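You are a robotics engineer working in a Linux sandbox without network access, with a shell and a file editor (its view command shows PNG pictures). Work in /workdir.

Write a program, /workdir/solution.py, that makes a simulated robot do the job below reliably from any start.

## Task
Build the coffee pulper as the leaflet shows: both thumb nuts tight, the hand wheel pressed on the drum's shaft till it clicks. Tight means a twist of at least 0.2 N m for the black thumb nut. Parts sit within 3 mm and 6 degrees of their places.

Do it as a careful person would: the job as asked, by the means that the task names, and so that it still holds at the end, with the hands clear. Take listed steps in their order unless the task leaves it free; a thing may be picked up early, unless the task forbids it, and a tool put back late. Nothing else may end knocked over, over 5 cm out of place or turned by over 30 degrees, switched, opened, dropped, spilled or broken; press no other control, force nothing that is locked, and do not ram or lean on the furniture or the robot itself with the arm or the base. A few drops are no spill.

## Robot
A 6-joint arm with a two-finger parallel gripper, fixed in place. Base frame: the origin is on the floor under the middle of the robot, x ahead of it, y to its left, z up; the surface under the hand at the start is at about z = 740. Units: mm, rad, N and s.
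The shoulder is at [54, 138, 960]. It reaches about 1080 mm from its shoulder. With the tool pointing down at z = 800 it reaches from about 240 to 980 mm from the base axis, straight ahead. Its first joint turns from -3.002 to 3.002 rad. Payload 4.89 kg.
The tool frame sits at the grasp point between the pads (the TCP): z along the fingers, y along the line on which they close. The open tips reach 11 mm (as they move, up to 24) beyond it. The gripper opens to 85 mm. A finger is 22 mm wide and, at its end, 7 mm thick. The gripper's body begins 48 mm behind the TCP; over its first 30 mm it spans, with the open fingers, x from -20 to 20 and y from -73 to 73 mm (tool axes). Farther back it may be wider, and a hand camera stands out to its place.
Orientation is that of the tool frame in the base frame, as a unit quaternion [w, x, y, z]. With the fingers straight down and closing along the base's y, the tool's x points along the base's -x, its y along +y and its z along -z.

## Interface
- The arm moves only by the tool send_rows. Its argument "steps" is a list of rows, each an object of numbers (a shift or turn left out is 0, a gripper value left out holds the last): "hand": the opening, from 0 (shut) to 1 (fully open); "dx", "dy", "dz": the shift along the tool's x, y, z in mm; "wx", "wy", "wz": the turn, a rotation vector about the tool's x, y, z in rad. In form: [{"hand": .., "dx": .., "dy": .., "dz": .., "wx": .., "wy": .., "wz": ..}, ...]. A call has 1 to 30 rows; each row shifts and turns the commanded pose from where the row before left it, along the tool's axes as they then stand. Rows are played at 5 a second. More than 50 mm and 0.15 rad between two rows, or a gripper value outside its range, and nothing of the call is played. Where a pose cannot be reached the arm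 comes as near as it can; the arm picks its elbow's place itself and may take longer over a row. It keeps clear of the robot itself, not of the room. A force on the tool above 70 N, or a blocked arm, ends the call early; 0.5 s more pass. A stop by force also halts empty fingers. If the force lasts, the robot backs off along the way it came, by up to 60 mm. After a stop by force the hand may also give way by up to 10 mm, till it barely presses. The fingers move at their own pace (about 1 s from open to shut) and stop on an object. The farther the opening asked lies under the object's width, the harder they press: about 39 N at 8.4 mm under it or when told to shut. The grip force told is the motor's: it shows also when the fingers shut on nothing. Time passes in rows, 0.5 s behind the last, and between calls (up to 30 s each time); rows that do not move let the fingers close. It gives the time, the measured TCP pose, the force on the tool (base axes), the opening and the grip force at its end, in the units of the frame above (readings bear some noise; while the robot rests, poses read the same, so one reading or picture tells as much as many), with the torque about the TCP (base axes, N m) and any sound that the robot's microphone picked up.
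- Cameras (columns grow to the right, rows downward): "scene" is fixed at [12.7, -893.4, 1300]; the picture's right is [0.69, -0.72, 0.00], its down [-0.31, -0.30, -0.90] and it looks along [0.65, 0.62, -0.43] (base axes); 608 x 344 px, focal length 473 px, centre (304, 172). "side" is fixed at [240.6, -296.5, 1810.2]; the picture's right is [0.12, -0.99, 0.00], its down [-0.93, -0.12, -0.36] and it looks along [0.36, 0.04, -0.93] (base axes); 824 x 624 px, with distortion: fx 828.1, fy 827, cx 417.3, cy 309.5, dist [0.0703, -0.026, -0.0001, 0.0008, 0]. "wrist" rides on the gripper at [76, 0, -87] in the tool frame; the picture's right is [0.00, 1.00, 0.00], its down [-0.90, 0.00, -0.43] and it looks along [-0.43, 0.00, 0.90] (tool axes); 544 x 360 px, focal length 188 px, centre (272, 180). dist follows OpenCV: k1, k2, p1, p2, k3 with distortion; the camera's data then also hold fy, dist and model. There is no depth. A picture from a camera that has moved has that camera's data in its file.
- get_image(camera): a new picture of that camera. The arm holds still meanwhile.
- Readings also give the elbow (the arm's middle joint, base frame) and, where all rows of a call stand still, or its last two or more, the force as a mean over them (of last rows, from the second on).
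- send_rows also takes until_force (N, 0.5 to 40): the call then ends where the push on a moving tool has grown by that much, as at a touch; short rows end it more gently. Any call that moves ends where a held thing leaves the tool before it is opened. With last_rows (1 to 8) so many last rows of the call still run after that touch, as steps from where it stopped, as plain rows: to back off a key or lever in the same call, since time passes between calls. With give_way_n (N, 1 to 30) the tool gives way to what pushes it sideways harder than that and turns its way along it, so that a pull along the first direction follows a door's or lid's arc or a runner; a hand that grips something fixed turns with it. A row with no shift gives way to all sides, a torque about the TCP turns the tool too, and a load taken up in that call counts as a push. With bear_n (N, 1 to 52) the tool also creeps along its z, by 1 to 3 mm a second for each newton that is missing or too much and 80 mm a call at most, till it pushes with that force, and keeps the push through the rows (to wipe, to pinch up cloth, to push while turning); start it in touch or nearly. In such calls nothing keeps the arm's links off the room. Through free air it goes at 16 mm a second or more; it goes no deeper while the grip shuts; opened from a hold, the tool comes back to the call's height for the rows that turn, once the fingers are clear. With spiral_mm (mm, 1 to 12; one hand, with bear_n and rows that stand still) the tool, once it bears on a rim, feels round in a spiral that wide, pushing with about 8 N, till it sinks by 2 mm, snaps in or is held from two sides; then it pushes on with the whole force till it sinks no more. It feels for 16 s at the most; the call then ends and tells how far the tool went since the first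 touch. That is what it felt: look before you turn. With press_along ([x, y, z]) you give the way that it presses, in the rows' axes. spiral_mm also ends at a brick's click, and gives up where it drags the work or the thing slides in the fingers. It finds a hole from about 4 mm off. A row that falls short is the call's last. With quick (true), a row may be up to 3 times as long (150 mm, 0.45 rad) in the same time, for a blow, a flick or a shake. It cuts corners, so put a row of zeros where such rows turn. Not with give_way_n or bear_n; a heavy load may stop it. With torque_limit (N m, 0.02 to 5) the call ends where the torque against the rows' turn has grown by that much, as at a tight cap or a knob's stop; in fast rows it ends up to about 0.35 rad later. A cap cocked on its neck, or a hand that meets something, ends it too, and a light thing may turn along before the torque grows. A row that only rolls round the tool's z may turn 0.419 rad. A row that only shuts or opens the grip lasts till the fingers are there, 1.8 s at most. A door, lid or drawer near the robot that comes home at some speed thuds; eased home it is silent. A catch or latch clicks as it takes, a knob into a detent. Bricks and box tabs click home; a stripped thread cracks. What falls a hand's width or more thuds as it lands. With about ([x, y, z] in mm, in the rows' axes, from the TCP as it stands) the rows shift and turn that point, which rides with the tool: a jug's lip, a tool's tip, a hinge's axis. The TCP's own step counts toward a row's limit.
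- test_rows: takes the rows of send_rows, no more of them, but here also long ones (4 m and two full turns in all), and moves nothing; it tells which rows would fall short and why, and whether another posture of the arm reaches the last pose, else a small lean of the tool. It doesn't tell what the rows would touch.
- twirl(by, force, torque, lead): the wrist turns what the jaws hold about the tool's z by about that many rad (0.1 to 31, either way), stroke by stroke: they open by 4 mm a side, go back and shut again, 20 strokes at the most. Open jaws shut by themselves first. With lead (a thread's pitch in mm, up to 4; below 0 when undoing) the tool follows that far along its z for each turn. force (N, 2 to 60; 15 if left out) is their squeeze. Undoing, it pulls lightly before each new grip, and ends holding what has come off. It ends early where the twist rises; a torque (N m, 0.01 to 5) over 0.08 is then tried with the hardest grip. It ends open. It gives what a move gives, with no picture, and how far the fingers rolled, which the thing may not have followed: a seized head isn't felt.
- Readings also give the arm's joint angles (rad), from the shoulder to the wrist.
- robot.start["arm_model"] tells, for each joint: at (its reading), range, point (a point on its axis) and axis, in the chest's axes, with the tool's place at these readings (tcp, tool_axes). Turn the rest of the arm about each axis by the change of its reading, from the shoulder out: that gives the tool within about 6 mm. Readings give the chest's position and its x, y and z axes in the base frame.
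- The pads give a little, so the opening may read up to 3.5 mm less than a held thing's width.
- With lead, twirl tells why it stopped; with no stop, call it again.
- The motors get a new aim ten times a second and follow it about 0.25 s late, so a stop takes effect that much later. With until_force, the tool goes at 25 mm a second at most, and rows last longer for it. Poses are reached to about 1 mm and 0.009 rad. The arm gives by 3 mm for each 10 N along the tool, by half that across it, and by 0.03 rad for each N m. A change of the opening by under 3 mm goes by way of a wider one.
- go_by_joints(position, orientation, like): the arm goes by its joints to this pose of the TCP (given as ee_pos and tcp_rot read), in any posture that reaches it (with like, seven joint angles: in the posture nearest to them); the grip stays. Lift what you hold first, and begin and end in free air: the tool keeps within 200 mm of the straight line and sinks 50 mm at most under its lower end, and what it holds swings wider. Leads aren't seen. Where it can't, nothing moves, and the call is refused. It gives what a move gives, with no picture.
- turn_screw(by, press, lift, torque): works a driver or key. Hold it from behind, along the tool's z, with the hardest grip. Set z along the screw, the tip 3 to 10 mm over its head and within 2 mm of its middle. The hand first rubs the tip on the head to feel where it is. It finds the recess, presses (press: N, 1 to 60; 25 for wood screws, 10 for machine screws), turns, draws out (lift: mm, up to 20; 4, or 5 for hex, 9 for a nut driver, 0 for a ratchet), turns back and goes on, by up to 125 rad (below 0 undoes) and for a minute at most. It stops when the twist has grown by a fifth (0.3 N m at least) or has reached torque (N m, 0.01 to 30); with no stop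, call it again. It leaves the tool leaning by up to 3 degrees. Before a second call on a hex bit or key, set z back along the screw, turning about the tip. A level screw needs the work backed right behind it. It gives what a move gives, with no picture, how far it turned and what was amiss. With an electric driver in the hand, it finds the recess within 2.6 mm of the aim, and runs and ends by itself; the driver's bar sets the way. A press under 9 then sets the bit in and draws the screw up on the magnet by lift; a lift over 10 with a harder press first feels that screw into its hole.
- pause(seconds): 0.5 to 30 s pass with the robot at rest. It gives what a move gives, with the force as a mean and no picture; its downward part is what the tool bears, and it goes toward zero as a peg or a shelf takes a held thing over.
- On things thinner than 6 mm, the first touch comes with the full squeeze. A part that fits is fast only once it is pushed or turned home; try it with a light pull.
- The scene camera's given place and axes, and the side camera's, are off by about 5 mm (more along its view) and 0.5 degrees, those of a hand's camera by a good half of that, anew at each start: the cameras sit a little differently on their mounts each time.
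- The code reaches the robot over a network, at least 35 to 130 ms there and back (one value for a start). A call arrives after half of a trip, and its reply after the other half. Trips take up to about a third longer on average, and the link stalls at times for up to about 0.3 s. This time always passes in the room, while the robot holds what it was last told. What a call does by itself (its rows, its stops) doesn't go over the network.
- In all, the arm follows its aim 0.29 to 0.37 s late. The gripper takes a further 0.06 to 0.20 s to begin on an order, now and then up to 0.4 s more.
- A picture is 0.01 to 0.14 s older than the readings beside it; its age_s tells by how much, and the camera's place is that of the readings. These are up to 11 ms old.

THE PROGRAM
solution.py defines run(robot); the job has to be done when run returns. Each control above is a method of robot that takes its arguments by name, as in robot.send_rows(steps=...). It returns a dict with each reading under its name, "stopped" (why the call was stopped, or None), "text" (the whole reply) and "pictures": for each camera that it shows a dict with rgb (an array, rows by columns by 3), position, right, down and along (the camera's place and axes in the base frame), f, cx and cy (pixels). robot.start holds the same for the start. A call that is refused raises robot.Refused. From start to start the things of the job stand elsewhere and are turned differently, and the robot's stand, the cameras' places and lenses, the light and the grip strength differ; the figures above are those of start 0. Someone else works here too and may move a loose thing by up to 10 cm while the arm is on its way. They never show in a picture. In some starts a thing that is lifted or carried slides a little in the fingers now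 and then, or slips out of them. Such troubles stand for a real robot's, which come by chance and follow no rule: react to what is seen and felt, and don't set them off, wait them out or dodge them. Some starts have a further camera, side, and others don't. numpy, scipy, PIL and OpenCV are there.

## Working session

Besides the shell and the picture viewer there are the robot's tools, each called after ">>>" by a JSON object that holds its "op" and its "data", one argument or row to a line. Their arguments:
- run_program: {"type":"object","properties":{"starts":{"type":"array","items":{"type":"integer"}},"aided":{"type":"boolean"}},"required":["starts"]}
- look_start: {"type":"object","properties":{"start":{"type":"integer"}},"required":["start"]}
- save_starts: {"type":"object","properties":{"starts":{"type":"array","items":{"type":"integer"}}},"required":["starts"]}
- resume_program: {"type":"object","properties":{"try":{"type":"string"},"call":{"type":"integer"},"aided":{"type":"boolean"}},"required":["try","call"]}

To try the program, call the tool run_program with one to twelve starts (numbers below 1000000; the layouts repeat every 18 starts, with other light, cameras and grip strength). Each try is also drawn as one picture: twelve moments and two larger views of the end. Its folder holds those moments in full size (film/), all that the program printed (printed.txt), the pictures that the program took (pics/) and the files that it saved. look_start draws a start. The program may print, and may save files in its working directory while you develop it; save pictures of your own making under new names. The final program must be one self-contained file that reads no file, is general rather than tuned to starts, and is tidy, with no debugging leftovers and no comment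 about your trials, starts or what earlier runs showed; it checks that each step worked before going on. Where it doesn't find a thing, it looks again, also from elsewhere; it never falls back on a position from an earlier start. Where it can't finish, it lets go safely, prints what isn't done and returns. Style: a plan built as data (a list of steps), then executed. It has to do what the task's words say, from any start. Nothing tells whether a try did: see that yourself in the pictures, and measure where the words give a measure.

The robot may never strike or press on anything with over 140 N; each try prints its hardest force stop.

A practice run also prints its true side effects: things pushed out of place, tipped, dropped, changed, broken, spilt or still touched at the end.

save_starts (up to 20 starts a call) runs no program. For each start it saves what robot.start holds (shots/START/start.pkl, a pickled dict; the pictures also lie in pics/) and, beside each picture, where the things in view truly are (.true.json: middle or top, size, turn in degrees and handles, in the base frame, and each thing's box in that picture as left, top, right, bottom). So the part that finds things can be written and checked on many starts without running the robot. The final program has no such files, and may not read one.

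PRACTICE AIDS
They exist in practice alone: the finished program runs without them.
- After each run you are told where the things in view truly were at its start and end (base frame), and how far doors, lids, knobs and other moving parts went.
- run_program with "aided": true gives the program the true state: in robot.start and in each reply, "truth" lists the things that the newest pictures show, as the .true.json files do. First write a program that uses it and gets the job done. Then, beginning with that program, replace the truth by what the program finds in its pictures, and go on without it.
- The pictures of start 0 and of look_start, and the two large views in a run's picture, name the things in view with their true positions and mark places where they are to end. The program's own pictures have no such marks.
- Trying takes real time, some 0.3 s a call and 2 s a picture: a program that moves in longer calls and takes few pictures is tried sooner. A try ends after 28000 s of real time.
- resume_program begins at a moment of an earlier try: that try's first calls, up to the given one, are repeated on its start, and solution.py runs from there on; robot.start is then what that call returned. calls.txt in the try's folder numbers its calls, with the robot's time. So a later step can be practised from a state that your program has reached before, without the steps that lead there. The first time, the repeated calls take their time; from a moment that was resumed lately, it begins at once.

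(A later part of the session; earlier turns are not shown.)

```bash
cd /workdir && wc -l src/*.py dev/tail.py && cat src/a_geom.py src/b_parts.py
```

```text
  221 src/a_geom.py
  153 src/b_parts.py
  305 src/c_vision.py
  131 src/d_arm.py
  186 src/e_plan.py
  446 src/f_job.py
   48 dev/tail.py
 1490 total
import itertools
import math
from dataclasses import dataclass, field
from functools import cached_property, lru_cache

import cv2
import numpy as np
from scipy.spatial import ConvexHull
from scipy.spatial.transform import Rotation

# ---------------------------------------------------------------- poses (4 x 4, mm)

X, Y, Z = np.eye(3)
TABLE_Z = 740.0
BOARD_Z = 749.0


def unit(v):
    v = np.asarray(v, float)
    return v / np.maximum(np.linalg.norm(v, axis=-1, keepdims=True), 1e-12)


def pose(at=(0, 0, 0), axes=None):
    T = np.eye(4)
    T[:3, 3] = at
    if axes is not None:
        T[:3, :3] = axes
    return T


def shift(x=0.0, y=0.0, z=0.0):
    return pose((x, y, z))


def spin(vector, about=(0, 0, 0)):
    """The turn by a rotation vector about a point."""
    R = cv2.Rodrigues(np.asarray(vector, float))[0]
    return pose(about - R @ np.asarray(about, float), R)


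def turn(axis, degrees):
    return spin(np.asarray(axis, float) * math.radians(degrees))


def inv(T):
    return pose(-T[:3, :3].T @ T[:3, 3], T[:3, :3].T)


def apply(T, points):
    return np.asarray(points, float) @ T[:3, :3].T + T[:3, 3]


def rotvec(T):
    return Rotation.from_matrix(T[:3, :3]).as_rotvec()


def degrees_between(a, b):
    return math.degrees(math.acos(np.clip(unit(a) @ unit(b), -1, 1)))


def gap(A, B):
    """Distance (mm) and angle (degrees) between two poses."""
    return np.linalg.norm(A[:3, 3] - B[:3, 3]), math.degrees(np.linalg.norm(rotvec(inv(A) @ B)))


def heading(v):
    return math.degrees(math.atan2(v[1], v[0]))


def across(axis):
    """Two unit vectors square to the axis and to each other."""
    u = unit(np.cross(axis, X if abs(axis[0]) < 0.9 else Y))
    return u, np.cross(axis, u)


def circle(centre, axis, radius, count):
    u, v = across(axis)
    a = (np.arange(count)[:, None] + 0.5) * 2 * np.pi / count
    return centre + radius * (np.cos(a) * u + np.sin(a) * v), np.cos(a) * v - np.sin(a) * u


# ---------------------------------------------------------------- shapes

class Piece:
    """A convex body. A round one also has its axis: (end, other end, radius)."""

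    def __init__(self, corners, axis=None):
        self.corners = np.asarray(corners, float)
        self.planes = np.unique(ConvexHull(self.corners).equations.round(5) + 0.0, axis=0)
        self.axis = axis

    def edges(self, step):
        """Points and directions along each edge."""
        if self.axis:
            a, b, radius = self.axis
            return [circle(end, unit(b - a), radius, max(10, int(6.3 * radius / step))) for end in (a, b)]
        on = np.abs(self.corners @ self.planes[:, :3].T + self.planes[:, 3]) < 0.01
        lines = []
        for i, j in itertools.combinations(range(len(on)), 2):
            if (on[i] & on[j]).sum() >= 2:
                a, b = self.corners[[i, j]]
                count = int(np.linalg.norm(b - a) / step)
                if count:
                    share = (np.arange(count)[:, None] + 0.5) / count
                    lines.append((a + share * (b - a), np.tile(unit(b - a), (count, 1))))
        return lines


def box(xs, ys, zs):
    return Piece(list(itertools.product(xs, ys, zs)))


def rod(a, b, radius):
    a, b = np.array(a, float), np.array(b, float)
    return Piece(np.vstack([circle(end, unit(b - a), radius, 16)[0] for end in (a, b)]), (a, b, radius))


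def post(x, y, zs, radius):
    return rod((x, y, zs[0]), (x, y, zs[1]), radius)


def prism(xs, section):
    """A body with a convex (y, z) section, between two values of x."""
    return Piece([(x, y, z) for x in xs for y, z in section])


class Shape:
    """A union of convex pieces.

    Plain pieces hide and collide, but show no edges; rings (centre, axis, radius) are further edges, as of holes.
    """

    def __init__(self, pieces, plain=(), rings=(), step=3.1):
        self.drawn, self.pieces, self.rings, self.step = pieces, [*pieces, *plain], rings, step
        self.planes = np.vstack([p.planes for p in self.pieces])
        self.first = np.cumsum([0] + [len(p.planes) for p in self.pieces[:-1]])
        self.corners = np.vstack([p.corners for p in self.pieces])
        self.low, self.high = self.corners.min(0), self.corners.max(0)
        self.middle = (self.low + self.high) / 2
        self.radius = np.linalg.norm(self.corners - self.middle, axis=1).max()

    @cached_property
    def edges(self):
        """Points and directions along the edges that a picture can show."""
        lines = []
        for piece in self.drawn:
            for points, along in piece.edges(self.step):
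                real = self.depth(points) > -0.3 if piece.axis else self.is_crease(points, along)
                lines.append(np.hstack([points, along])[real])
        for centre, axis, radius in self.rings:
            lines.append(np.hstack(circle(np.array(centre, float), axis, radius, max(10, int(6.3 * radius / self.step)))))
        return np.hsplit(np.vstack(lines), 2)

    @cached_property
    def skin(self):
        """The points with which the shape first touches another."""
        points = [self.corners]
        for piece in self.pieces:
            if piece.axis:
                a, b, radius = piece.axis
                count = 2 + int(np.linalg.norm(b - a) / max(self.step, radius / 3))
                points += [circle(c, unit(b - a), radius, 16)[0] for c in np.linspace(a, b, count)]
            else:
                points += [line for line, _ in piece.edges(self.step)]
        return np.vstack(points)

    @cached_property
    def core(self):
        """Points spread through the body."""
        points = np.random.default_rng(0).uniform(self.low, self.high, (4000, 3))
        return points[self.depth(points) < -0.6][:60]

    def depth(self, points):
        """How far each point lies outside the shape (at least); negative inside."""
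        return np.maximum.reduceat(points @ self.planes[:, :3].T + self.planes[:, 3], self.first, axis=1).min(1)

    def least_depth(self, points, limit):
        near = points[np.all((points > self.low - limit) & (points < self.high + limit), axis=1)]
        return min(limit, self.depth(near).min()) if len(near) else limit

    def is_crease(self, points, along):
        probes = points[:, None] + circle(np.zeros(3), along[0], 0.3, 24)[0]
        inside = (self.depth(probes.reshape(-1, 3)) < 0).reshape(len(points), 24).sum(1)
        return (inside % 12) != 0

    def hides(self, points, eye):
        """Whether the shape lies between each point and the eye (one place, or one for each point)."""
        start = points @ self.planes[:, :3].T + self.planes[:, 3] + 0.05
        rate = (eye - points) @ self.planes[:, :3].T
        cross = -start / np.where(np.abs(rate) < 1e-9, 1e-9, rate)
        enter = np.maximum.reduceat(np.where(rate < -1e-9, cross, 0), self.first, axis=1)
        leave = np.minimum.reduceat(np.where(rate < -1e-9, 1, cross), self.first, axis=1)
        return (np.minimum(leave, 1) > np.maximum(enter, 0) + 1e-4).any(1)

    def outline(self, eye):
        """Points and directions of the edges and the round sides that are seen from the eye."""
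        points, along = ([part] for part in self.edges)
        for a, b, radius in (piece.axis for piece in self.drawn if piece.axis):
            axis = unit(b - a)
            out = eye - a - axis * (axis @ (eye - a))
            far = np.linalg.norm(out)
            if far > 1.5 * radius:
                count = max(1, int(np.linalg.norm(b - a) / self.step))
                line = a + (np.arange(count)[:, None] + 0.5) / count * (b - a)
                side = np.cross(axis, out) * math.sqrt(1 - (radius / far) ** 2)
                points += [line + radius / far * (out * radius / far + s * side) for s in (1, -1)]
                along += [np.tile(axis, (count, 1))] * 2
        points, along = np.vstack(points), np.vstack(along)
        seen = ~self.hides(points, eye)
        return points[seen], along[seen]


def clearance(shape, T, other, U, limit=20.0):
    """The distance between two shapes at their poses, up to a limit; negative where they overlap."""
    M = inv(U) @ T
    middle = apply(M, shape.middle)
    if np.linalg.norm(middle - np.clip(middle, other.low, other.high)) > shape.radius + limit:
        return limit
    return shape.least_depth(apply(inv(M), other.skin), other.least_depth(apply(M, shape.skin), limit))


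# ---------------------------------------------------------------- the gripper and the kit

PAD_HALF = 11.0
PAD_LENGTH = 37.0


def tip_reach(width):
    """How far the finger tips reach beyond the TCP at an opening."""
    return math.sqrt(57 ** 2 - (width / 2 - 6) ** 2) - 32.8


@lru_cache(maxsize=None)
def gripper(width):
    """The gripper and its camera in the tool frame, at an opening in whole mm."""
    h, t = width / 2, tip_reach(width)
    elbow = (63 + width / 8, -64 - width / 3.4)
    sections = [(PAD_HALF, [(h, t), (h + 7.5, t), (h + 7.5, t - PAD_LENGTH), (h, t - PAD_LENGTH)]),
                (7.5, [(h + 7, t - 6), (h + 13, t - 8), (h + 14, t - 45), (h + 7, t - 45)]),
                (14, [(h + 1, t - 44), (h + 14, t - 38), (h + 31, t - 48), (h + 31, t - 60), (h + 1, t - 58)]),
                (19.5, [(h + 1, t - 47), (h + 13, t - 47), (19, -88), (7, -88)]),
                (17, [(h + 20, t - 52), (h + 31, t - 50), elbow, (elbow[0] - 4, elbow[1] - 12), (30, -97), (25, -85)])]
    fingers = [prism((-x, x), [(side * y, z) for y, z in section]) for x, section in sections for side in (1, -1)]
    body = [box((-20, 20), (-30, 30), (-82, -48)), post(0, 0, (-190, -78), 39),
            box((-62, -30), (-22, 22), (-114, -68)), box((30, 99), (-17, 17), (-118, -83))]
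    return Shape(fingers + body, step=5.0)


@dataclass
class Pinch:
    """A place where the pads can hold a part: a patch (half sizes across and along the approach) on either side."""
    centre: tuple
    closing: np.ndarray
    approach: np.ndarray
    width: float
    patch: tuple
    leans: range
    cost: float = 0.0
    slides: tuple = (0,)


@dataclass(eq=False)
class Kind:
    """What is known of a kind of thing.

    tint: middles and spreads of its log(red / green), log(blue / green) and log brightness, against the table's wood.
    downs: the directions that can point down when it rests, the usual one first.
    twins: the turns that leave it the same; a round thing has its axis along z.
    likes: the turns that leave it looking nearly the same.
    """
    name: str
    shape: Shape
    tint: tuple
    downs: tuple = (-Z,)
    twins: tuple = (np.eye(4),)
    round: bool = False
    pinches: tuple = ()
    likes: tuple = ()

    @cached_property
    def rests(self):
        """Its poses on a level surface, with its middle over the origin."""
        rests = []
        for down in self.downs:
            R = turn(unit(np.cross(down, -Z)) if abs(down[2]) < 1 else X, degrees_between(down, -Z))
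            rests.append(shift(*-apply(R, self.shape.middle)[:2], -apply(R, self.shape.corners)[:, 2].min()) @ R)
        return rests


def frame_shape():
    pieces = [box((-84, 84), (-88, 52), (0, 9)), box((-60, 60), (34, 48), (9, 104)), box((-60, 60), (-48, -30), (9, 32)),
              box((-28.5, 28.5), (-88, -84.3), (9, 16))]
    for s in (1, -1):
        wall = (60 * s, 74 * s)
        pieces += [box(wall, (-48, -6.7), (9, 80)), box(wall, (6.7, 48), (9, 80)), box(wall, (-6.7, 6.7), (9, 68)),
                   post(67 * s, 22, (80, 104), 3), post(67 * s, -22, (80, 89), 2.6), post(28 * s, 41, (104, 118), 3.8),
                   box((53 * s, 60 * s), (-48, -45), (32, 80)), box((53 * s, 60 * s), (-34, -30), (32, 80)),
                   box((28.5 * s, 32.5 * s), (-88, -48), (9, 16))]
    return Shape(pieces, step=4.1)


def plate_shape():
    bands = [box((-59, 59), (-5, 5), zs) for zs in ((0, 6), (20, 72))]
    return Shape(bands + [box(xs, (-5, 5), (6, 20)) for xs in ((-59, -21), (-7, 7), (21, 59))])


def chute_shape():
    slabs = [((-25, 25), 6.6, 26), ((25, 28), 20.6, 40), ((-28, -25), 20.6, 40)]
    return Shape([prism(xs, [(-17, 0), (17, 0), (-17, low), (17, high)]) for xs, low, high in slabs], step=2.6)


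def hopper_shape():
    def corner(right, back, top, inset):
        return ((56 if top else 40) - inset) * (1 if right else -1), 28.5 - inset if back else (-60 if top else -39) + inset, 58 * top

    ring = [(0, 0), (1, 0), (1, 1), (0, 1)]
    walls = [Piece([corner(*c, top, inset) for c in (ring[k], ring[k - 1]) for top in (0, 1) for inset in (0, 2)]) for k in range(4)]
    return Shape(walls + [box((-53, 53), (-21, -9), (47, 58)), box((-40, 40), (27.5, 49), (0, 4.7))],
                 rings=[((x, 41, 4.7), Z, 4.3) for x in (-28, 28)], step=4.1)


def wheel_shape():
    angles = np.linspace(0, 2 * np.pi, 17)
    rim = [Piece([(r * np.cos(a), r * np.sin(a), z) for r in (40.9, 49.9) for a in angles[k:k + 2] for z in (0.05, 9.95)]) for k in range(16)]
    return Shape([post(0, 0, (0, 20), 13), post(43, 0, (10, 53), 9), box((-41, 41), (-4, 4), (2, 7)), box((-4, 4), (-41, 41), (2, 7))],
                 rim, [((0, 0, z), Z, r) for z in (0, 10) for r in (40, 50)] + [((0, 0, z), Z, 6.3) for z in (0, 20)], step=4.1)


def rolls(step):
    return tuple(turn(Z, degrees) for degrees in range(0, 360, step))


NARROW, WIDE, AROUND = range(-30, 31, 15), range(-60, 61, 15), range(-180, 180, 15)
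HALF_TURN = rolls(180)

WOOD = (0, 0, 0), (0.06, 0.08, 0.6)
GREY = (-0.11, 0.19, 0.1), (0.07, 0.08, 0.6)
STEEL = (-0.14, 0.25, 0), (0.07, 0.09, 0.8)
BLACK = (-0.11, 0.24, -0.9), (0.08, 0.1, 0.3)
BLUE = (-0.38, 0.65, -0.5), (0.22, 0.2, 1)
COPPER = (0.27, -0.16, -0.1), (0.11, 0.12, 0.6)
BRASS = (0.1, -0.52, -0.4), (0.12, 0.2, 0.7)
RED = (0.55, 0.14, -0.4), (0.2, 0.13, 0.7)

BOARD = Kind("board", Shape([box((-120, 120), (-130, 130), (0, 9))], step=8.1), GREY, twins=HALF_TURN)
LEAFLET = Kind("leaflet", Shape([prism((-210, 210), [(0, 2), (114, 265), (116, 264), (2, 1)])],
                                [prism((-209, 209), [(2, 0), (114, 260), (190, 0)])], step=10.1), GREY)
FRAME = Kind("frame", frame_shape(), BLUE)
DRUM = Kind("drum", Shape([post(0, 0, zs, r) for zs, r in (((-58, 58), 28), ((-70, -58), 6), ((58, 76), 6), ((76, 86), 9.5), ((86, 106), 6))], step=4.1),
            COPPER, (Y,), rolls(5), True,
            (Pinch((0, 0, 0), X, Y, 56, (50, 0), WIDE),), (turn(Y, 180),))
CAP = Kind("cap", Shape([box((-7, 7), (-32, 32), (0, 12))], rings=[((0, y, z), Z, 3.4) for y in (-22, 22) for z in (0, 12)], step=2.1),
           BRASS, (-Z, X), HALF_TURN + tuple(spin(np.pi * axis, (0, 0, 6)) for axis in (X, Y)), False,
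           (Pinch((0, 0, 6), Y, -Z, 64, (7, 6), range(-90, 91, 15), slides=(0, 4, -4, 7.5, -7.5)), Pinch((0, 0, 6), X, -Z, 14, (26, 6), WIDE, slides=(0, 11, -11, 22, -22)),
            Pinch((0, 0, 6), Z, X, 12, (26, 7), WIDE)))
NUT = Kind("nut", Shape([post(0, 0, (0, 12), 7), post(0, 0, (12, 24), 13)], rings=[((0, 0, z), Z, 3.2) for z in (0, 24)], step=2.1),
           BLACK, (-Z, Z, Y), rolls(15), True,
           (Pinch((0, 0, 18), X, -Z, 26, (0, 6), AROUND), Pinch((0, 0, 6), X, Z, 14, (0, 6), WIDE, 0.5)),
           (spin(np.pi * Y, (0, 0, 12)),))
PLATE = Kind("plate", plate_shape(), GREY, (-Z, Y, X, Z), pinches=
             (Pinch((0, 0, 36), Y, -Z, 10, (59, 36), AROUND), Pinch((0, 0, 36), Z, Y, 72, (59, 5), WIDE, 1)),
             likes=(spin(np.pi * Y, (0, 0, 36)),))
CHUTE = Kind("chute", chute_shape(), STEEL, (-Z, Y, X, -X, unit((0, -19.4, 34))), pinches=(
    Pinch((0, 0, 14), X, -Z, 56, (16, 14), AROUND, slides=(0, 5, -5)), Pinch((0, 0, 11), Y, X, 34, (11, 28), AROUND, 1)), likes=HALF_TURN[1:])
HOPPER = Kind("hopper", hopper_shape(), STEEL,
              (-Z, Z, unit((58, 0, -16)), unit((-58, 0, -16)), unit((0, -58, -21)), unit((0, 53.3, 20.5))), pinches=(
                  Pinch((0, -15, 52.5), Y, -Z, 12, (45, 5.5), WIDE), Pinch((0, 27.5, 29), Y, -Z, 2, (38, 29), AROUND, 2),
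                  Pinch((0, 40, 2.4), Z, -Y, 4.7, (38, 9), WIDE, 2)), likes=(spin(np.pi * Z, (0, -15.5, 0)),))
WHEEL = Kind("wheel", wheel_shape(), RED, (-Z, unit((-43, 0, 101))), pinches=(
    *(Pinch((0, 0, 14), S[:3, 1], -Z, 26, (0, 6), WIDE if k % 2 == 0 else NARROW) for k, S in enumerate(rolls(45)[:4])),
    *(Pinch((43, 0, 34), S[:3, 1], -Z, 18, (0, 12), range(-65, 66, 10)) for S in rolls(45)[:4]),
    *(Pinch(apply(S, (45, 0, 5)), Z, -S[:3, 0], 10, (10, 5), NARROW) for S in rolls(30)[2:-1])), likes=rolls(90)[1:])
```

```bash
cd /workdir && cat src/c_vision.py
```

```text
# ---------------------------------------------------------------- pictures

GAMMA = 1.5


def sample(image, uv, how=cv2.INTER_LINEAR):
    return cv2.remap(image, uv.astype(np.float32), None, how)


def log_colours(rgb):
    """log(red / green), log(blue / green) and log brightness (against the picture's median) of each pixel."""
    r, g, b = cv2.split(np.log(cv2.GaussianBlur(rgb.astype(np.float32), (0, 0), 0.7) + 8))
    light = (r + g + b) / 3
    return cv2.merge([r - g, b - g, light - np.median(light[:len(light) * 2 // 3:3, ::3])])


class Picture:
    """A picture of the hand's camera, with the gripper masked out, and with it a held thing if one is given."""

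    def __init__(self, data, tool, width, mount, held=None):
        self.rgb = np.ascontiguousarray(data["rgb"], np.uint8)
        axes = Rotation.from_matrix(np.stack([data["right"], data["down"], data["along"]], 1)).as_matrix()
        self.camera = pose(data["position"], axes)
        self.f, self.centre = data["f"], np.array([data["cx"], data["cy"]]) - 0.5
        self.size = np.array(self.rgb.shape[1::-1])
        hand = np.zeros(self.rgb.shape[:2], np.uint8)
        bodies = [(piece, tool) for piece in gripper(round(min(width, FULL_OPEN))).pieces[:-3]]
        for piece, T in bodies + ([(piece, held.pose) for piece in held.kind.shape.pieces] if held else []):
            Q = apply(inv(self.camera @ mount) @ T, piece.corners)
            cv2.fillConvexPoly(hand, cv2.convexHull(self.project(Q).round().astype(np.int32)), 1)
        self.free = 1 - cv2.dilate(hand, np.ones((9, 9), np.uint8))
        self.free[:3] = self.free[-3:] = self.free[:, :3] = self.free[:, -3:] = 0

    def project(self, Q):
        return Q[..., :2] / np.maximum(Q[..., 2:], 1) * self.f + self.centre

    def shows(self, Q):
        """Whether points (in the camera's frame) fall on the open part of the picture."""
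        u, v = np.clip(self.project(Q).round(), 0, self.size - 1).astype(int).T
        return (self.free[v, u] > 0) & (Q[:, 2] > 20)

    @cached_property
    def slopes(self):
        """The change of each colour along the columns and along the rows."""
        light = cv2.GaussianBlur((self.rgb.astype(np.float32) / 255) ** GAMMA, (0, 0), 0.6)
        gain = 255 / 32 / GAMMA * (cv2.GaussianBlur(light, (0, 0), 1.5) + 0.005) ** (1 / GAMMA - 1)
        return cv2.Scharr(light, -1, 1, 0) * gain, cv2.Scharr(light, -1, 0, 1) * gain

    @cached_property
    def colours(self):
        return log_colours(self.rgb)

    def edge_offsets(self, uv, normals, reach):
        """For each point: how far along its normal the likeliest edge lies (pixels), and how clear it is (0 to 1)."""
        steps = np.arange(-2 * reach - 1, 2 * reach + 1.01, 0.5)
        du, dv = (sample(slope, uv[:, None] + steps[:, None] * normals[:, None], cv2.INTER_CUBIC) for slope in self.slopes)
        nu, nv = normals.T.astype(np.float32)[:, :, None, None]
        athwart, lengthwise = np.linalg.norm(du * nu + dv * nv, axis=2), np.linalg.norm(dv * nu - du * nv, axis=2)
        a, b, c = athwart[:, :-2], athwart[:, 1:-1], athwart[:, 2:]
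        offsets = steps[1:-1] + 0.25 * (a - c) / np.minimum(a - 2 * b + c, -1e-6)
        strength = np.maximum(b - 1.5 * lengthwise[:, 1:-1], 0) ** 2
        strength = strength / (strength + 25) * ((b >= a) & (b > c))
        best = np.arange(len(uv)), (strength * np.exp(-0.5 * (offsets / reach) ** 2)).argmax(1)
        return np.where(strength[best] > 0, offsets[best], 0), strength[best]


@dataclass(eq=False)
class Thing:
    kind: Kind
    pose: np.ndarray
    score: float = 0.0
    points: int = 0

    @property
    def middle(self):
        return apply(self.pose, self.kind.shape.middle)


# How far a fit may stray from its first guess: three shifts (mm), then three turns (degrees).
LOOSE = (10, 10, 5, 8, 8, 15)
LEVEL = (10, 10, 0.01, 0.01, 0.01, 15)
NUDGED = (1, 1, 0.01, 0.01, 0.01, 1)
HELD = (2, 0.2, 2, 0.3, 4, 0.3)
FIXED = (0.01,) * 6
MOUNT = (3, 3, 3, 0.3, 0.3, 0.3)
LIKELY, SURE = 0.25, 0.4


def stiffness(spread):
    return 1 / np.array([*spread[:3], *np.radians(spread[3:])]) ** 2


class Vision:
    """Finds things in pictures. mount is the camera's true pose in its given one."""

    def __init__(self):
        self.mount = np.eye(4)
        self.wood = np.array([0.13, -0.24, 0])

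    def balance(self, pictures):
        """Takes the colour of the table's wood from the pictures."""
        colours = np.vstack([p.colours[p.free > 0][::11] for p in pictures])
        self.wood[:2] = np.median(colours[(np.abs(colours - (0.25, -0.41, 0)) < (0.2, 0.29, 1)).all(1), :2], axis=0)

    def tinted(self, colours, tint):
        """How well colours agree with a tint, from 0 to 1."""
        return np.exp(-0.5 * np.square((colours - np.float32(self.wood + tint[0])) / np.float32(tint[1])).sum(-1))

    def seen_edges(self, thing, picture, others):
        """The points and directions of a thing's edges that the picture can show, in the thing's frame."""
        camera = picture.camera @ self.mount
        eye = camera[:3, 3]
        points, along = thing.kind.shape.outline(apply(inv(thing.pose), eye))
        keep = picture.shows(apply(inv(camera) @ thing.pose, points))
        keep &= np.linalg.norm(np.cross(unit(apply(thing.pose, points) - eye), along @ thing.pose[:3, :3].T), axis=1) > 0.25
        for other in others:
            apart = np.linalg.norm(np.cross(other.middle - eye, unit(thing.middle - eye)))
            if keep.any() and apart < thing.kind.shape.radius + other.kind.shape.radius:
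                M = inv(other.pose)
                keep[keep] = ~other.kind.shape.hides(apply(M @ thing.pose, points[keep] + 0.6 * thing.pose[2, :3]), apply(M, eye))
        return points[keep], along[keep]

    def fit(self, thing, pictures, others=(), spread=LOOSE, reaches=(4, 3, 2, 1.5, 1), pivot=None, calibrate=False):
        """The thing moved so that its edges lie on those of the pictures. Its score is the share that is borne out.

        spread counts along the axes of the pivot, by default the base's axes at the thing's middle.
        """
        pivot = pose(thing.middle) if pivot is None else pivot
        prior = np.concatenate([stiffness(spread), stiffness(MOUNT) * (3 if calibrate else 1e9)])
        state = np.concatenate([np.zeros(6), self.mount[:3, 3], rotvec(self.mount)]) if calibrate else np.zeros(12)
        found = Thing(thing.kind, thing.pose)
        for count, reach in enumerate(reaches):
            if count % 3 == 0:
                seen = [(picture, *self.seen_edges(found, picture, others)) for picture in pictures]
            H, b, borne = np.diag(prior), -prior * state, 0.0
            for picture, points, along in seen:
                if len(points) == 0:
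                    continue
                camera = picture.camera @ self.mount
                M = inv(camera) @ found.pose
                Q, D = apply(M, points), along @ M[:3, :3].T
                normals = unit(D[:, :2] - Q[:, :2] / Q[:, 2:] * D[:, 2:])[:, ::-1] * (-1, 1)
                offsets, strength = picture.edge_offsets(picture.project(Q), normals, reach)
                slope = np.hstack([normals, -(normals * Q[:, :2]).sum(1, keepdims=True) / Q[:, 2:]]) * picture.f / Q[:, 2:]
                N = inv(pivot) @ camera
                pull = slope @ N[:3, :3].T
                J = np.hstack([pull, np.cross(apply(N, Q) - state[:3], pull), -slope, -np.cross(Q, slope)])
                weight = strength / (1 + (offsets / (0.4 * reach)) ** 2)
                H, b = H + J.T @ (J * weight[:, None]), b + J.T @ (weight * offsets)
                borne += strength @ np.exp(-0.5 * (offsets / 0.7) ** 2)
            state += np.linalg.solve(H, b)
            found.pose = pivot @ pose(state[:3]) @ spin(state[3:6]) @ inv(pivot) @ thing.pose
            found.points = sum(len(points) for _, points, _ in seen)
            found.score = borne / (found.points + 15)
            if calibrate:
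                self.mount = pose(state[6:9]) @ spin(state[9:])
        return found

    def tint_share(self, thing, pictures, others):
        """How well the pictures show the thing's colour where its body would be."""
        shares = []
        for picture in pictures:
            camera = picture.camera @ self.mount
            points = apply(thing.pose, thing.kind.shape.core)
            points = points[picture.shows(apply(inv(camera), points))]
            for other in others:
                M = inv(other.pose)
                points = points[~other.kind.shape.hides(apply(M, points), apply(M, camera[:3, 3]))]
            if len(points):
                uv = picture.project(apply(inv(camera), points))
                shares += list(self.tinted(sample(picture.colours, uv[None])[0], thing.kind.tint))
        return sum(shares) / (len(shares) + 10)

    def judge(self, thing, pictures, others, spread, reaches=(5, 4, 3, 2, 1.5, 1)):
        """Fits a thing, and scores it by its edges and its colour."""
        found = self.fit(thing, pictures, others, spread, reaches)
        found.score *= min(1.0, self.tint_share(found, pictures, others) / 0.4)
        return found

    def resolve(self, thing, pictures, others):
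        """The best of a thing's look-alike poses: level on the table or a board, or else as it leans."""
        guesses = [Thing(thing.kind, thing.pose @ like) for like in (np.eye(4), *thing.kind.likes)]
        loose = max((self.judge(guess, pictures, others, LOOSE) for guess in guesses), key=lambda t: t.score)
        level = self.judge(levelled(loose), pictures, others, LEVEL)
        return level if level.score > loose.score - 0.04 or not thing.kind.pinches else loose

    def locate(self, kind, pictures, others, around, half):
        """The best match for a kind within a square of the table; rare rests are tried if the usual one fails."""
        best = None
        for rests in filter(None, (kind.rests[:1], kind.rests[1:])):
            guesses = self.search(kind, pictures, others, around, half, rests)
            guesses = [guess for guess in guesses if guess.score > 0.8 * guesses[0].score]
            fits = sorted((self.judge(guess, pictures, others, LEVEL) for guess in guesses), key=lambda t: -t.score)
            fits = [self.resolve(thing, pictures, others) for thing in fits[:2]]
            best = max(fits + ([best] if best else []), key=lambda t: t.score)
            if best.score > SURE:
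                break
        return best

    def search(self, kind, pictures, others, around, half, rests, count=6):
        """The likeliest poses of a kind at rest within a square of the table, best first."""
        cell = float(np.clip(kind.shape.radius / 20, 2, 8))
        margin = math.ceil(kind.shape.radius / cell) + 6
        size = 2 * math.ceil(half / cell)
        view = Overhead(self, pictures, kind.tint, np.subtract(around[:2], (size / 2 + margin) * cell), cell, size + 2 * margin)
        guesses = [shift(z=z) @ turn(Z, yaw) @ rest for rest in rests for yaw in distinct_yaws(kind, rest)
                   for z in ((TABLE_Z, BOARD_Z) if kind.pinches else (TABLE_Z,))]
        best, which = np.full((size, size), -1.0, np.float32), np.zeros((size, size), int)
        for index, guess in enumerate(guesses):
            score = view.match(kind, guess, margin)
            which[score > best] = index
            best = np.maximum(best, score)
        for other in others:
            if other.kind is not BOARD or kind is BOARD:
                hull = cv2.convexHull(view.cells(apply(other.pose, other.kind.shape.corners)).astype(np.int32) - margin)
                cv2.fillConvexPoly(best, hull, -1.0)
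        found = []
        for _ in range(count):
            row, column = np.unravel_index(best.argmax(), best.shape)
            at = view.corner + (np.array([column, row]) + margin) * cell
            found.append(Thing(kind, shift(*at) @ guesses[which[row, column]], best[row, column]))
            cv2.circle(best, (int(column), int(row)), 5, -1.0, -1)
        return found


def levelled(thing):
    """The thing in its nearest rest, on the table or on a board."""
    rest = max(thing.kind.rests, key=lambda rest: rest[2, :3] @ thing.pose[2, :3])
    down = thing.pose[:3, :3] @ -rest[2, :3]
    if thing.kind.round and abs(rest[2, 2]) < 0.1:
        down = -unit(Z - thing.pose[2, 2] * thing.pose[:3, 2])
    T = spin(unit(np.cross(down, -Z)) * math.radians(degrees_between(down, -Z)), thing.middle) @ thing.pose
    low = apply(T, thing.kind.shape.corners)[:, 2].min()
    on_board = low > (TABLE_Z + BOARD_Z) / 2 and thing.kind.pinches
    return Thing(thing.kind, shift(z=(BOARD_Z if on_board else TABLE_Z) - low) @ T)


def distinct_yaws(kind, rest):
    """Headings that cover all looks of a kind at a rest."""
    if kind.round and abs(rest[2, 2]) > 0.9:
        return [0]
    half_turn = inv(rest) @ turn(Z, 180) @ rest
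    return range(0, 180 if any(gap(half_turn, twin)[1] < 1 for twin in kind.twins) else 360, 3 if kind is LEAFLET else 6)


class Overhead:
    """What several pictures agree on, as maps of level planes above the table."""

    def __init__(self, vision, pictures, tint, corner, cell, size):
        self.corner, self.cell, self.size = corner, cell, size
        self.layers, self.outlines, self.views = {}, {}, []
        for picture in pictures:
            camera = picture.camera @ vision.mount
            blur = 0.35 * cell * picture.f / (camera[2, 3] - TABLE_Z)
            image = cv2.merge([*cv2.split(picture.rgb.astype(np.float32)), vision.tinted(picture.colours, tint)])
            self.views.append((picture, camera, cv2.GaussianBlur(image, (0, 0), blur)))

    def cells(self, points):
        return ((points[:, :2] - self.corner) / self.cell).round().astype(int)

    def layer(self, z):
        """For the plane at a height: the evidence for an edge in each of eight directions, then for the tint."""
        level = round((z - TABLE_Z) / self.cell / 2)
        if level not in self.layers:
            z = TABLE_Z + level * self.cell * 2
            plane = np.array([[self.cell, 0, self.corner[0]], [0, self.cell, self.corner[1]], [0, 0, z], [0, 0, 1]])
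            total = np.zeros((4, self.size, self.size), np.float32)
            for picture, camera, image in self.views:
                lens = np.array([[picture.f, 0, picture.centre[0]], [0, picture.f, picture.centre[1]], [0, 0, 1]])
                flat, shown = (cv2.warpPerspective(source, lens @ (inv(camera) @ plane)[:3], (self.size,) * 2,
                                                   flags=cv2.INTER_LINEAR | cv2.WARP_INVERSE_MAP) for source in (image, picture.free))
                grid = np.arange(self.size, dtype=np.float32)
                ahead = (inv(camera) @ plane)[2].astype(np.float32)
                shown = cv2.erode(shown, np.ones((3, 3))) * (ahead[0] * grid + ahead[1] * grid[:, None] + ahead[2] > 20)
                dx, dy = (cv2.Scharr(flat, -1, k, 1 - k, scale=1 / 32) for k in (1, 0))
                xx, yy, xy = (cv2.transform(a * b, np.float32([[1, 1, 1, 0]])) for a, b in ((dx, dx), (dy, dy), (dx, dy)))
                weight = shown / (xx + yy + 100)
                total += [(yy - xx) * weight, -2 * xy * weight, flat[..., 3] * shown, shown]
            cosine, sine, tint = total[:3] / (total[3] + 0.7)
            self.layers[level] = [cosine * math.cos(a) + sine * math.sin(a) for a in np.arange(8) * np.pi / 4] + [tint]
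        return self.layers[level]

    def match(self, kind, guess, margin):
        """A map of how well the kind would fit, were the guess shifted there."""
        shape, eye = kind.shape, apply(inv(guess), (0, 0, guess[2, 3] + 350))
        key = tuple(guess[2, :3].round(3))
        if key not in self.outlines:
            eyes = circle(eye, guess[2, :3], 130, 4)[0]
            lines = np.vstack([np.hstack(shape.outline(eye)) for eye in eyes])
            lines = lines[(np.abs(lines[:, 3:] @ guess[2, :3]) < 0.95) & (apply(guess, lines[:, :3])[:, 2] < TABLE_Z + 130)]
            self.outlines[key] = np.hsplit(np.random.default_rng(0).permutation(lines)[:140], 2)
        points, along = apply(guess, self.outlines[key][0]), self.outlines[key][1] @ guess[:3, :3].T
        directions = (np.arctan2(along[:, 1], along[:, 0]) * 8 / np.pi).round().astype(int) % 8
        corners, ways = apply(guess, shape.corners), circle(0, Z, 1, 16)[0]
        halo = corners[(corners @ ways.T).argmax(0)] + 4 * self.cell * ways
        halo[:, 2] = corners[:, 2].min()
        core = apply(guess, shape.core)
        core = core[core[:, 2] < TABLE_Z + 130][:30]
        size, score = self.size - 2 * margin, 0
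        for places, channels, weight in ((points, directions, 1), (core, [8] * len(core), 0.4), (halo, [8] * len(halo), -0.2)):
            total = np.zeros((size, size), np.float32)
            for (column, row), z, channel in zip((places[:, :2] / self.cell).round().astype(int) + margin, places[:, 2], channels):
                total += self.layer(z)[channel][row:row + size, column:column + size]
            score = score + total * (weight / len(places))
        return score
```

```bash
cd /workdir && cat src/d_arm.py src/e_plan.py
```

```text
# ---------------------------------------------------------------- the arm

DOWN = pose(axes=np.diag([-1.0, 1.0, -1.0]))
FULL_OPEN = 85.0
JOINT_MARGIN = 0.17


class Kinematics:
    """The arm with its elbow up: three parallel joints between a base joint and two wrist joints."""

    def __init__(self, start):
        model = start["arm_model"]
        p, axis = np.array(model["point"]), np.array(model["axis"])
        self.base = pose(start["chest position"], np.array(start["chest axes"]).T) @ pose(p[0])
        self.upper = np.linalg.norm(np.cross(p[3] - p[1], axis[1]))
        self.fore = np.linalg.norm(np.cross(p[4] - p[3], axis[1]))
        self.aside = (p[5] - p[0]) @ axis[1]
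        self.ahead = (p[5] - p[6]) @ axis[5]
        self.hand = (model["tcp"] - p[5]) @ axis[6]
        self.low, self.high = np.delete(model["range"], 2, axis=0).T
        self.low[4], self.high[4] = 0.15, math.pi - 0.15

    def joints(self, T, margin=0.0):
        """The joint angles for a tool pose, or for an array of them; NaN where it is out of reach."""
        T = inv(self.base) @ T @ shift(z=-self.hand) @ DOWN
        x, y, z = np.moveaxis(T[..., :3, 3], -1, 0)
        far = np.where(np.hypot(x, y) > self.aside + 120, np.hypot(x, y), np.nan)
        q1 = np.arctan2(y, x) - np.arcsin(self.aside / far)
        c, s = np.cos(q1)[..., None], np.sin(q1)[..., None]
        ahead, side = c * T[..., 0, :] + s * T[..., 1, :], c * T[..., 1, :] - s * T[..., 0, :]
        pitch = np.arctan2(ahead[..., 2], T[..., 2, 2])
        out, up = np.sqrt(far ** 2 - self.aside ** 2) - self.ahead * np.cos(pitch), z + self.ahead * np.sin(pitch)
        q3 = np.arccos(np.clip((out ** 2 + up ** 2 - self.upper ** 2 - self.fore ** 2) / (2 * self.upper * self.fore), -1, 1))
        q2 = np.arctan2(out, up) - np.arctan2(self.fore * np.sin(q3), self.upper + self.fore * np.cos(q3))
        q = np.stack([q1, q2, q3, q2 + q3 - pitch, np.arccos(np.clip(-side[..., 2], -1, 1)), -np.arctan2(side[..., 0], side[..., 1])], -1)
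        return np.where(((q > self.low + margin) & (q < self.high - margin)).all(-1, keepdims=True), q, np.nan)

    def reaches(self, T):
        return not np.isnan(self.joints(T, JOINT_MARGIN)).any()

    def chain(self, q):
        """The tool pose for joint angles, and the points: elbow, forearm's end, first and second wrist joint."""
        plane = self.base @ spin(q[0] * Z)
        elbow = self.upper * np.array([math.sin(q[1]), 0, math.cos(q[1])])
        end = elbow + self.fore * np.array([math.sin(q[1] + q[2]), 0, math.cos(q[1] + q[2])])
        first = plane @ pose(end + self.aside * Y) @ spin((q[1] + q[2] - q[3]) * Y)
        second = first @ shift(x=self.ahead) @ spin((math.pi / 2 - q[4]) * X) @ spin(-q[5] * Z)
        points = np.vstack([apply(plane, [elbow, end]), first[:3, 3], second[:3, 3]])
        return second @ DOWN @ shift(z=self.hand), points

    def sweep(self, A, B):
        """The poses after A on the way to B when all joints move evenly, one for each row."""
        qa, qb = self.joints(A), self.joints(B)
        count = 1
        while True:
            path = [A] + [self.chain(qa + s * (qb - qa))[0] for s in np.arange(1, count) / count] + [B]
            over = max(np.max(np.divide(gap(a, b), (40, 7.5))) for a, b in zip(path, path[1:]))
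            if over <= 1 and np.abs(qb - qa).max() < 0.2 * count:
                return path[1:]
            count = max(count + 1, math.ceil(count * over))


def blend(A, B, count):
    """Poses on the straight way from A to B, without A."""
    w = rotvec(inv(A) @ B)
    return [pose(A[:3, 3] + s * (B - A)[:3, 3], (A @ spin(s * w))[:3, :3]) for s in np.linspace(0, 1, count + 1)[1:]]


def straight(A, B, step):
    """The rows from A to B, none longer than a step."""
    far, angle = gap(A, B)
    return blend(A, B, max(math.ceil(far / step - 1e-6), math.ceil(angle / 7.5 - 1e-6), 0))


class Arm:
    """Moves the tool, and keeps the commanded pose (aim) beside the measured one (at)."""

    def __init__(self, robot):
        self.robot = robot
        self.kin = Kinematics(robot.start)
        self.opening = FULL_OPEN
        self.heard = ""
        self.read(robot.start)
        self.aim = self.at

    def read(self, reply):
        w, x, y, z = reply["tcp_rot"]
        self.reply = reply
        self.heard += str(reply.get("heard") or "")
        self.at = pose(reply["ee_pos"], Rotation.from_quat([x, y, z, w]).as_matrix())
        self.force = np.array(reply["force"])
        self.width = reply["grip_width"]

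    def follow(self, path, **options):
        """Plays a list of poses as rows. Returns why the arm stopped, or None."""
        for first in range(0, len(path), 30):
            rows = []
            for T in path[first:first + 30]:
                step = inv(self.aim) @ T
                values = [*step[:3, 3], *rotvec(step), self.opening / FULL_OPEN]
                rows.append(dict(zip(("dx", "dy", "dz", "wx", "wy", "wz", "hand"), map(float, values))))
                self.aim = T
            self.read(self.robot.send_rows(steps=rows, **options))
            off, angle = gap(self.aim, self.at)
            if self.reply["stopped"] or "bear_n" in options or off > 8 or angle > 4:
                self.aim = self.at
            if self.reply["stopped"]:
                return self.reply["stopped"]
        return None

    def line(self, T, step, **options):
        return self.follow(straight(self.aim, T, step), **options)

    def twirl(self, **options):
        self.read(self.robot.twirl(**options))
        self.aim, self.opening = self.at, self.width
        return self.reply["stopped"]

    def grip(self, opening):
        self.opening = float(np.clip(opening, 0, FULL_OPEN))
        return self.follow([self.aim] * 2)

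    def settle(self, T, point=(0, 0, 0)):
        """Corrects the aim till a point of the tool really is where the pose T has it."""
        for count in range(7):
            miss = apply(T, point) - apply(self.at, point)
            if np.linalg.norm(miss * (1, 1, 0.7)) < 0.35 + 0.07 * count:
                break
            self.follow([pose(0.7 * miss) @ self.aim] * 2)


# ---------------------------------------------------------------- planning

LINK_RADIUS = 52.0
CRUISE_ROOM = 20.0
BACK = 45.0
LIFT = ((0, 0, 30),)
PICK_SPARE, RELEASE_SPARE = 10, 6


class Mishap(Exception):
    """Something did not go as planned; the step may be tried again."""


def opening_for(width, spare):
    return round(min(width + spare, FULL_OPEN))


@dataclass(eq=False)
class Grasp:
    """The tool's pose in a part's frame."""
    kind: Kind
    tool: np.ndarray
    width: float
    cost: float = 0.0

    @cached_property
    def fits(self):
        """Whether the gripper gets to this hold without touching the part elsewhere."""
        stations = [(2, 0, 0.5)] + [(PICK_SPARE, back, 1.5) for back in (0, 15, 30, BACK)]
        return all(clearance(gripper(opening_for(self.width, spare)), self.tool @ shift(z=-back), self.kind.shape, np.eye(4), 2) > least
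                   for spare, back, least in stations)

    def part_at(self, tool):
        return Thing(self.kind, tool @ inv(self.tool))


@lru_cache(maxsize=None)
def all_grasps(kind):
    grasps = []
    for pinch in kind.pinches:
        for lean, bite, slide, flip in itertools.product(pinch.leans, (6, 9, 12, 16, 22), pinch.slides, (1, -1)):
            c, s = math.cos(math.radians(lean)), math.sin(math.radians(lean))
            approach, closing = c * pinch.approach + s * np.cross(pinch.closing, pinch.approach), flip * pinch.closing
            edge = 1 / max(abs(s) / max(pinch.patch[0], 3), abs(c) / max(pinch.patch[1], 3))
            axes = np.stack([np.cross(closing, approach), closing, approach], 1)
            tool = pose(pinch.centre, axes) @ shift(slide, 0, bite - edge - tip_reach(pinch.width))
            cost = pinch.cost + max((10 - bite) / 4, (bite - 12) / 10, 0) + abs(slide) / 15 + 0.5 * abs(s)
            grasps.append(Grasp(kind, tool, pinch.width, cost))
    return grasps


class Bench:
    """The things on the table, and the ways that the arm can take among them."""

    def __init__(self, kin):
        self.kin = kin
        self.things = []
        self.cruise_floor = TABLE_Z + 265

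    def others(self, thing):
        return [other for other in self.things if other is not thing]

    def room(self, T, width, things, held=None, floor=TABLE_Z, limit=CRUISE_ROOM):
        """How far the arm, the gripper and a held part keep from the things and the floor; negative out of reach."""
        q = self.kin.joints(T)
        if np.isnan(q).any():
            return -math.inf
        knots = np.vstack([self.kin.chain(q)[1], apply(T, (0, 0, -200))])
        links = np.linspace(knots[:-1], knots[1:], 8).reshape(-1, 3)
        bodies = [(gripper(round(width)), T)] + ([(held.kind.shape, T @ inv(held.tool))] if held else [])
        room = min(limit, links[:, 2].min() - LINK_RADIUS - TABLE_Z, *(apply(U, shape.corners)[:, 2].min() - floor for shape, U in bodies))
        for thing in things:
            if room > 0:
                room = min(room, thing.kind.shape.least_depth(apply(inv(thing.pose), links), LINK_RADIUS + room) - LINK_RADIUS,
                           *(clearance(shape, U, thing.kind.shape, thing.pose, room) for shape, U in bodies))
        return room

    def climb(self, T, z):
        """T and the rows that lift it to a height, drawn in toward the robot where the arm would have to stretch."""
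        inward, rows = unit((self.kin.base - T)[:3, 3] * (1, 1, 0)), [T]
        while rows[-1][2, 3] < z - 0.1:
            ways = (pose(step * inward + min(z - rows[-1][2, 3], 25) * Z) @ rows[-1] for step in range(0, 36, 5))
            rows.append(next((U for U in ways if self.kin.joints(U)[2] > 0.2), None))
            if rows[-1] is None:
                return rows[:-1]
        return rows

    def route(self, A, B, width, held):
        """The rows of the lowest clear way from A to B: up, across and down."""
        def clear(rows, least, floor):
            halves = (T for a, b in zip(rows, rows[1:]) for T in blend(a, b, 2))
            return all(self.room(T, width, self.things, held, floor, least + 1) > least for T in halves)

        ends = [min(self.room(T, width, self.things, held) - 1.5, 10) for T in (A, B)]
        for rise in (0, 25, 50, 80, 120, 170, 230, 300) if np.isfinite(ends).all() else ():
            up, down = (self.climb(T, min(A[2, 3], B[2, 3]) + rise) for T in (A, B))
            over = [up[-1]] + self.kin.sweep(up[-1], down[-1])
            if clear(over, CRUISE_ROOM - 1, self.cruise_floor) and clear(up, ends[0], TABLE_Z) and clear(down, ends[1], TABLE_Z):
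                return up[1:] + over + down[::-1]
        raise Mishap("there is no clear way for the arm")

    def bearing(self, point):
        return heading(point - self.kin.base[:3, 3])

    def viewpoint(self, target, width, held, distance, side=0.0, yaw=0.0, lean=0.0):
        """A clear tool pose that shows a point from about this distance, to one side of the picture."""
        choices = itertools.product((0, 20, 35, 50), (0, 40, 80, 140, 220), (0, 30, -30, 60, -60))
        for more_lean, farther, more_yaw in sorted(choices, key=lambda c: c[0] / 20 + c[1] / 60 + abs(c[2]) / 30):
            far = distance + farther
            T = pose(target) @ turn(Z, self.bearing(target) + yaw + more_yaw) @ turn(Y, -lean - more_lean) @ DOWN
            T = T @ shift(0.12 * far - 76, side * far, 87 - far)
            if self.kin.reaches(T) and self.room(T, width, self.things, held, self.cruise_floor) >= CRUISE_ROOM:
                return T
        raise Mishap("there is no place to look from")


class Site:
    """A pose at which a part is taken up or set down, and the offsets by which it comes there.

    It keeps the cost of each grasp at each twin of the pose. Collisions are worked out only for those that look best.
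    """

    def __init__(self, bench, part, T, way=LIFT, spare=PICK_SPARE, grasps=None, least=1.5):
        self.bench, self.part, self.pose, self.way, self.spare, self.least = bench, part, T, np.array(way, float), spare, least
        self.grasps = grasps or all_grasps(part.kind)
        self.poses = T @ np.array(part.kind.twins)
        tools = self.poses[:, None] @ np.array([grasp.tool for grasp in self.grasps])
        q, lean = bench.kin.joints(tools, JOINT_MARGIN), np.degrees(np.arccos(np.clip(-tools[..., 2, 2], -1, 1)))
        costs = (lean / 50) ** 2 + 0.08 * q[..., 5] ** 2 + (0.3 / q[..., 2]) ** 2 + [grasp.cost / 2 for grasp in self.grasps]
        body_height = tools[..., 2, 3] - 100 * tools[..., 2, 2]
        self.costs = np.where((lean < 105) & (body_height > TABLE_Z + 39) & ~np.isnan(costs), costs, np.inf)
        self.checked = np.zeros(costs.shape, bool)

    def check(self, twin, index):
        grasp = self.grasps[index]
        T, wide = self.poses[twin] @ grasp.tool, opening_for(grasp.width, self.spare)
        stations = [(T, wide, 0), (T, grasp.width, 0), (T @ shift(z=-BACK), wide, 3), (T @ shift(z=-BACK / 2), wide, 0),
                    *((pose(offset) @ T, grasp.width, 0) for offset in (*self.way, self.way[-1] / 2))]
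        room = 12.0 if self.bench.kin.reaches(np.array([U for U, _, _ in stations])) and grasp.fits else 0.0
        for U, width, extra in stations:
            if room > self.least:
                room = self.bench.room(U, width, self.bench.others(self.part), limit=room + extra) - extra
        self.costs[twin, index] += 3 / room - 0.25 if room > self.least else np.inf
        self.checked[twin, index] = True


@dataclass
class Move:
    grasp: Grasp
    start: np.ndarray
    end: np.ndarray
    target: Site
    cost: float


def link(source, target):
    """The cheapest way to carry a part from one site to another in one grasp, or None."""
    while True:
        totals = source.costs.min(0) + target.costs.min(0)
        index = totals.argmin()
        if np.isinf(totals[index]):
            return None
        twins = [site.costs[:, index].argmin() for site in (source, target)]
        unchecked = [(site, twin) for site, twin in zip((source, target), twins) if not site.checked[twin, index]]
        if not unchecked:
            return Move(source.grasps[index], source.poses[twins[0]], target.poses[twins[1]], target, totals[index])
        site, twin = unchecked[-1]
        site.check(twin, index)


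def first_move(source, goal, make_rests):
    """The first move toward the goal: straight there, or to a rest where the part can be taken anew; or None."""
    direct = link(source, goal)
    if direct and direct.cost < 10:
        return direct
    rests, onward = make_rests(), [(0.0, goal)]
    for _ in range(2):
        onward = [(cost + move.cost, rest) for rest in rests for cost, site in onward[:6] for move in [link(rest, site)] if move]
        onward.sort(key=lambda entry: entry[0])
        moves = [(cost + move.cost, move) for cost, rest in onward for move in [link(source, rest)] if move]
        if moves:
            cost, move = min(moves, key=lambda entry: entry[0])
            return direct if direct and direct.cost < cost + 2 else move
    return direct
```

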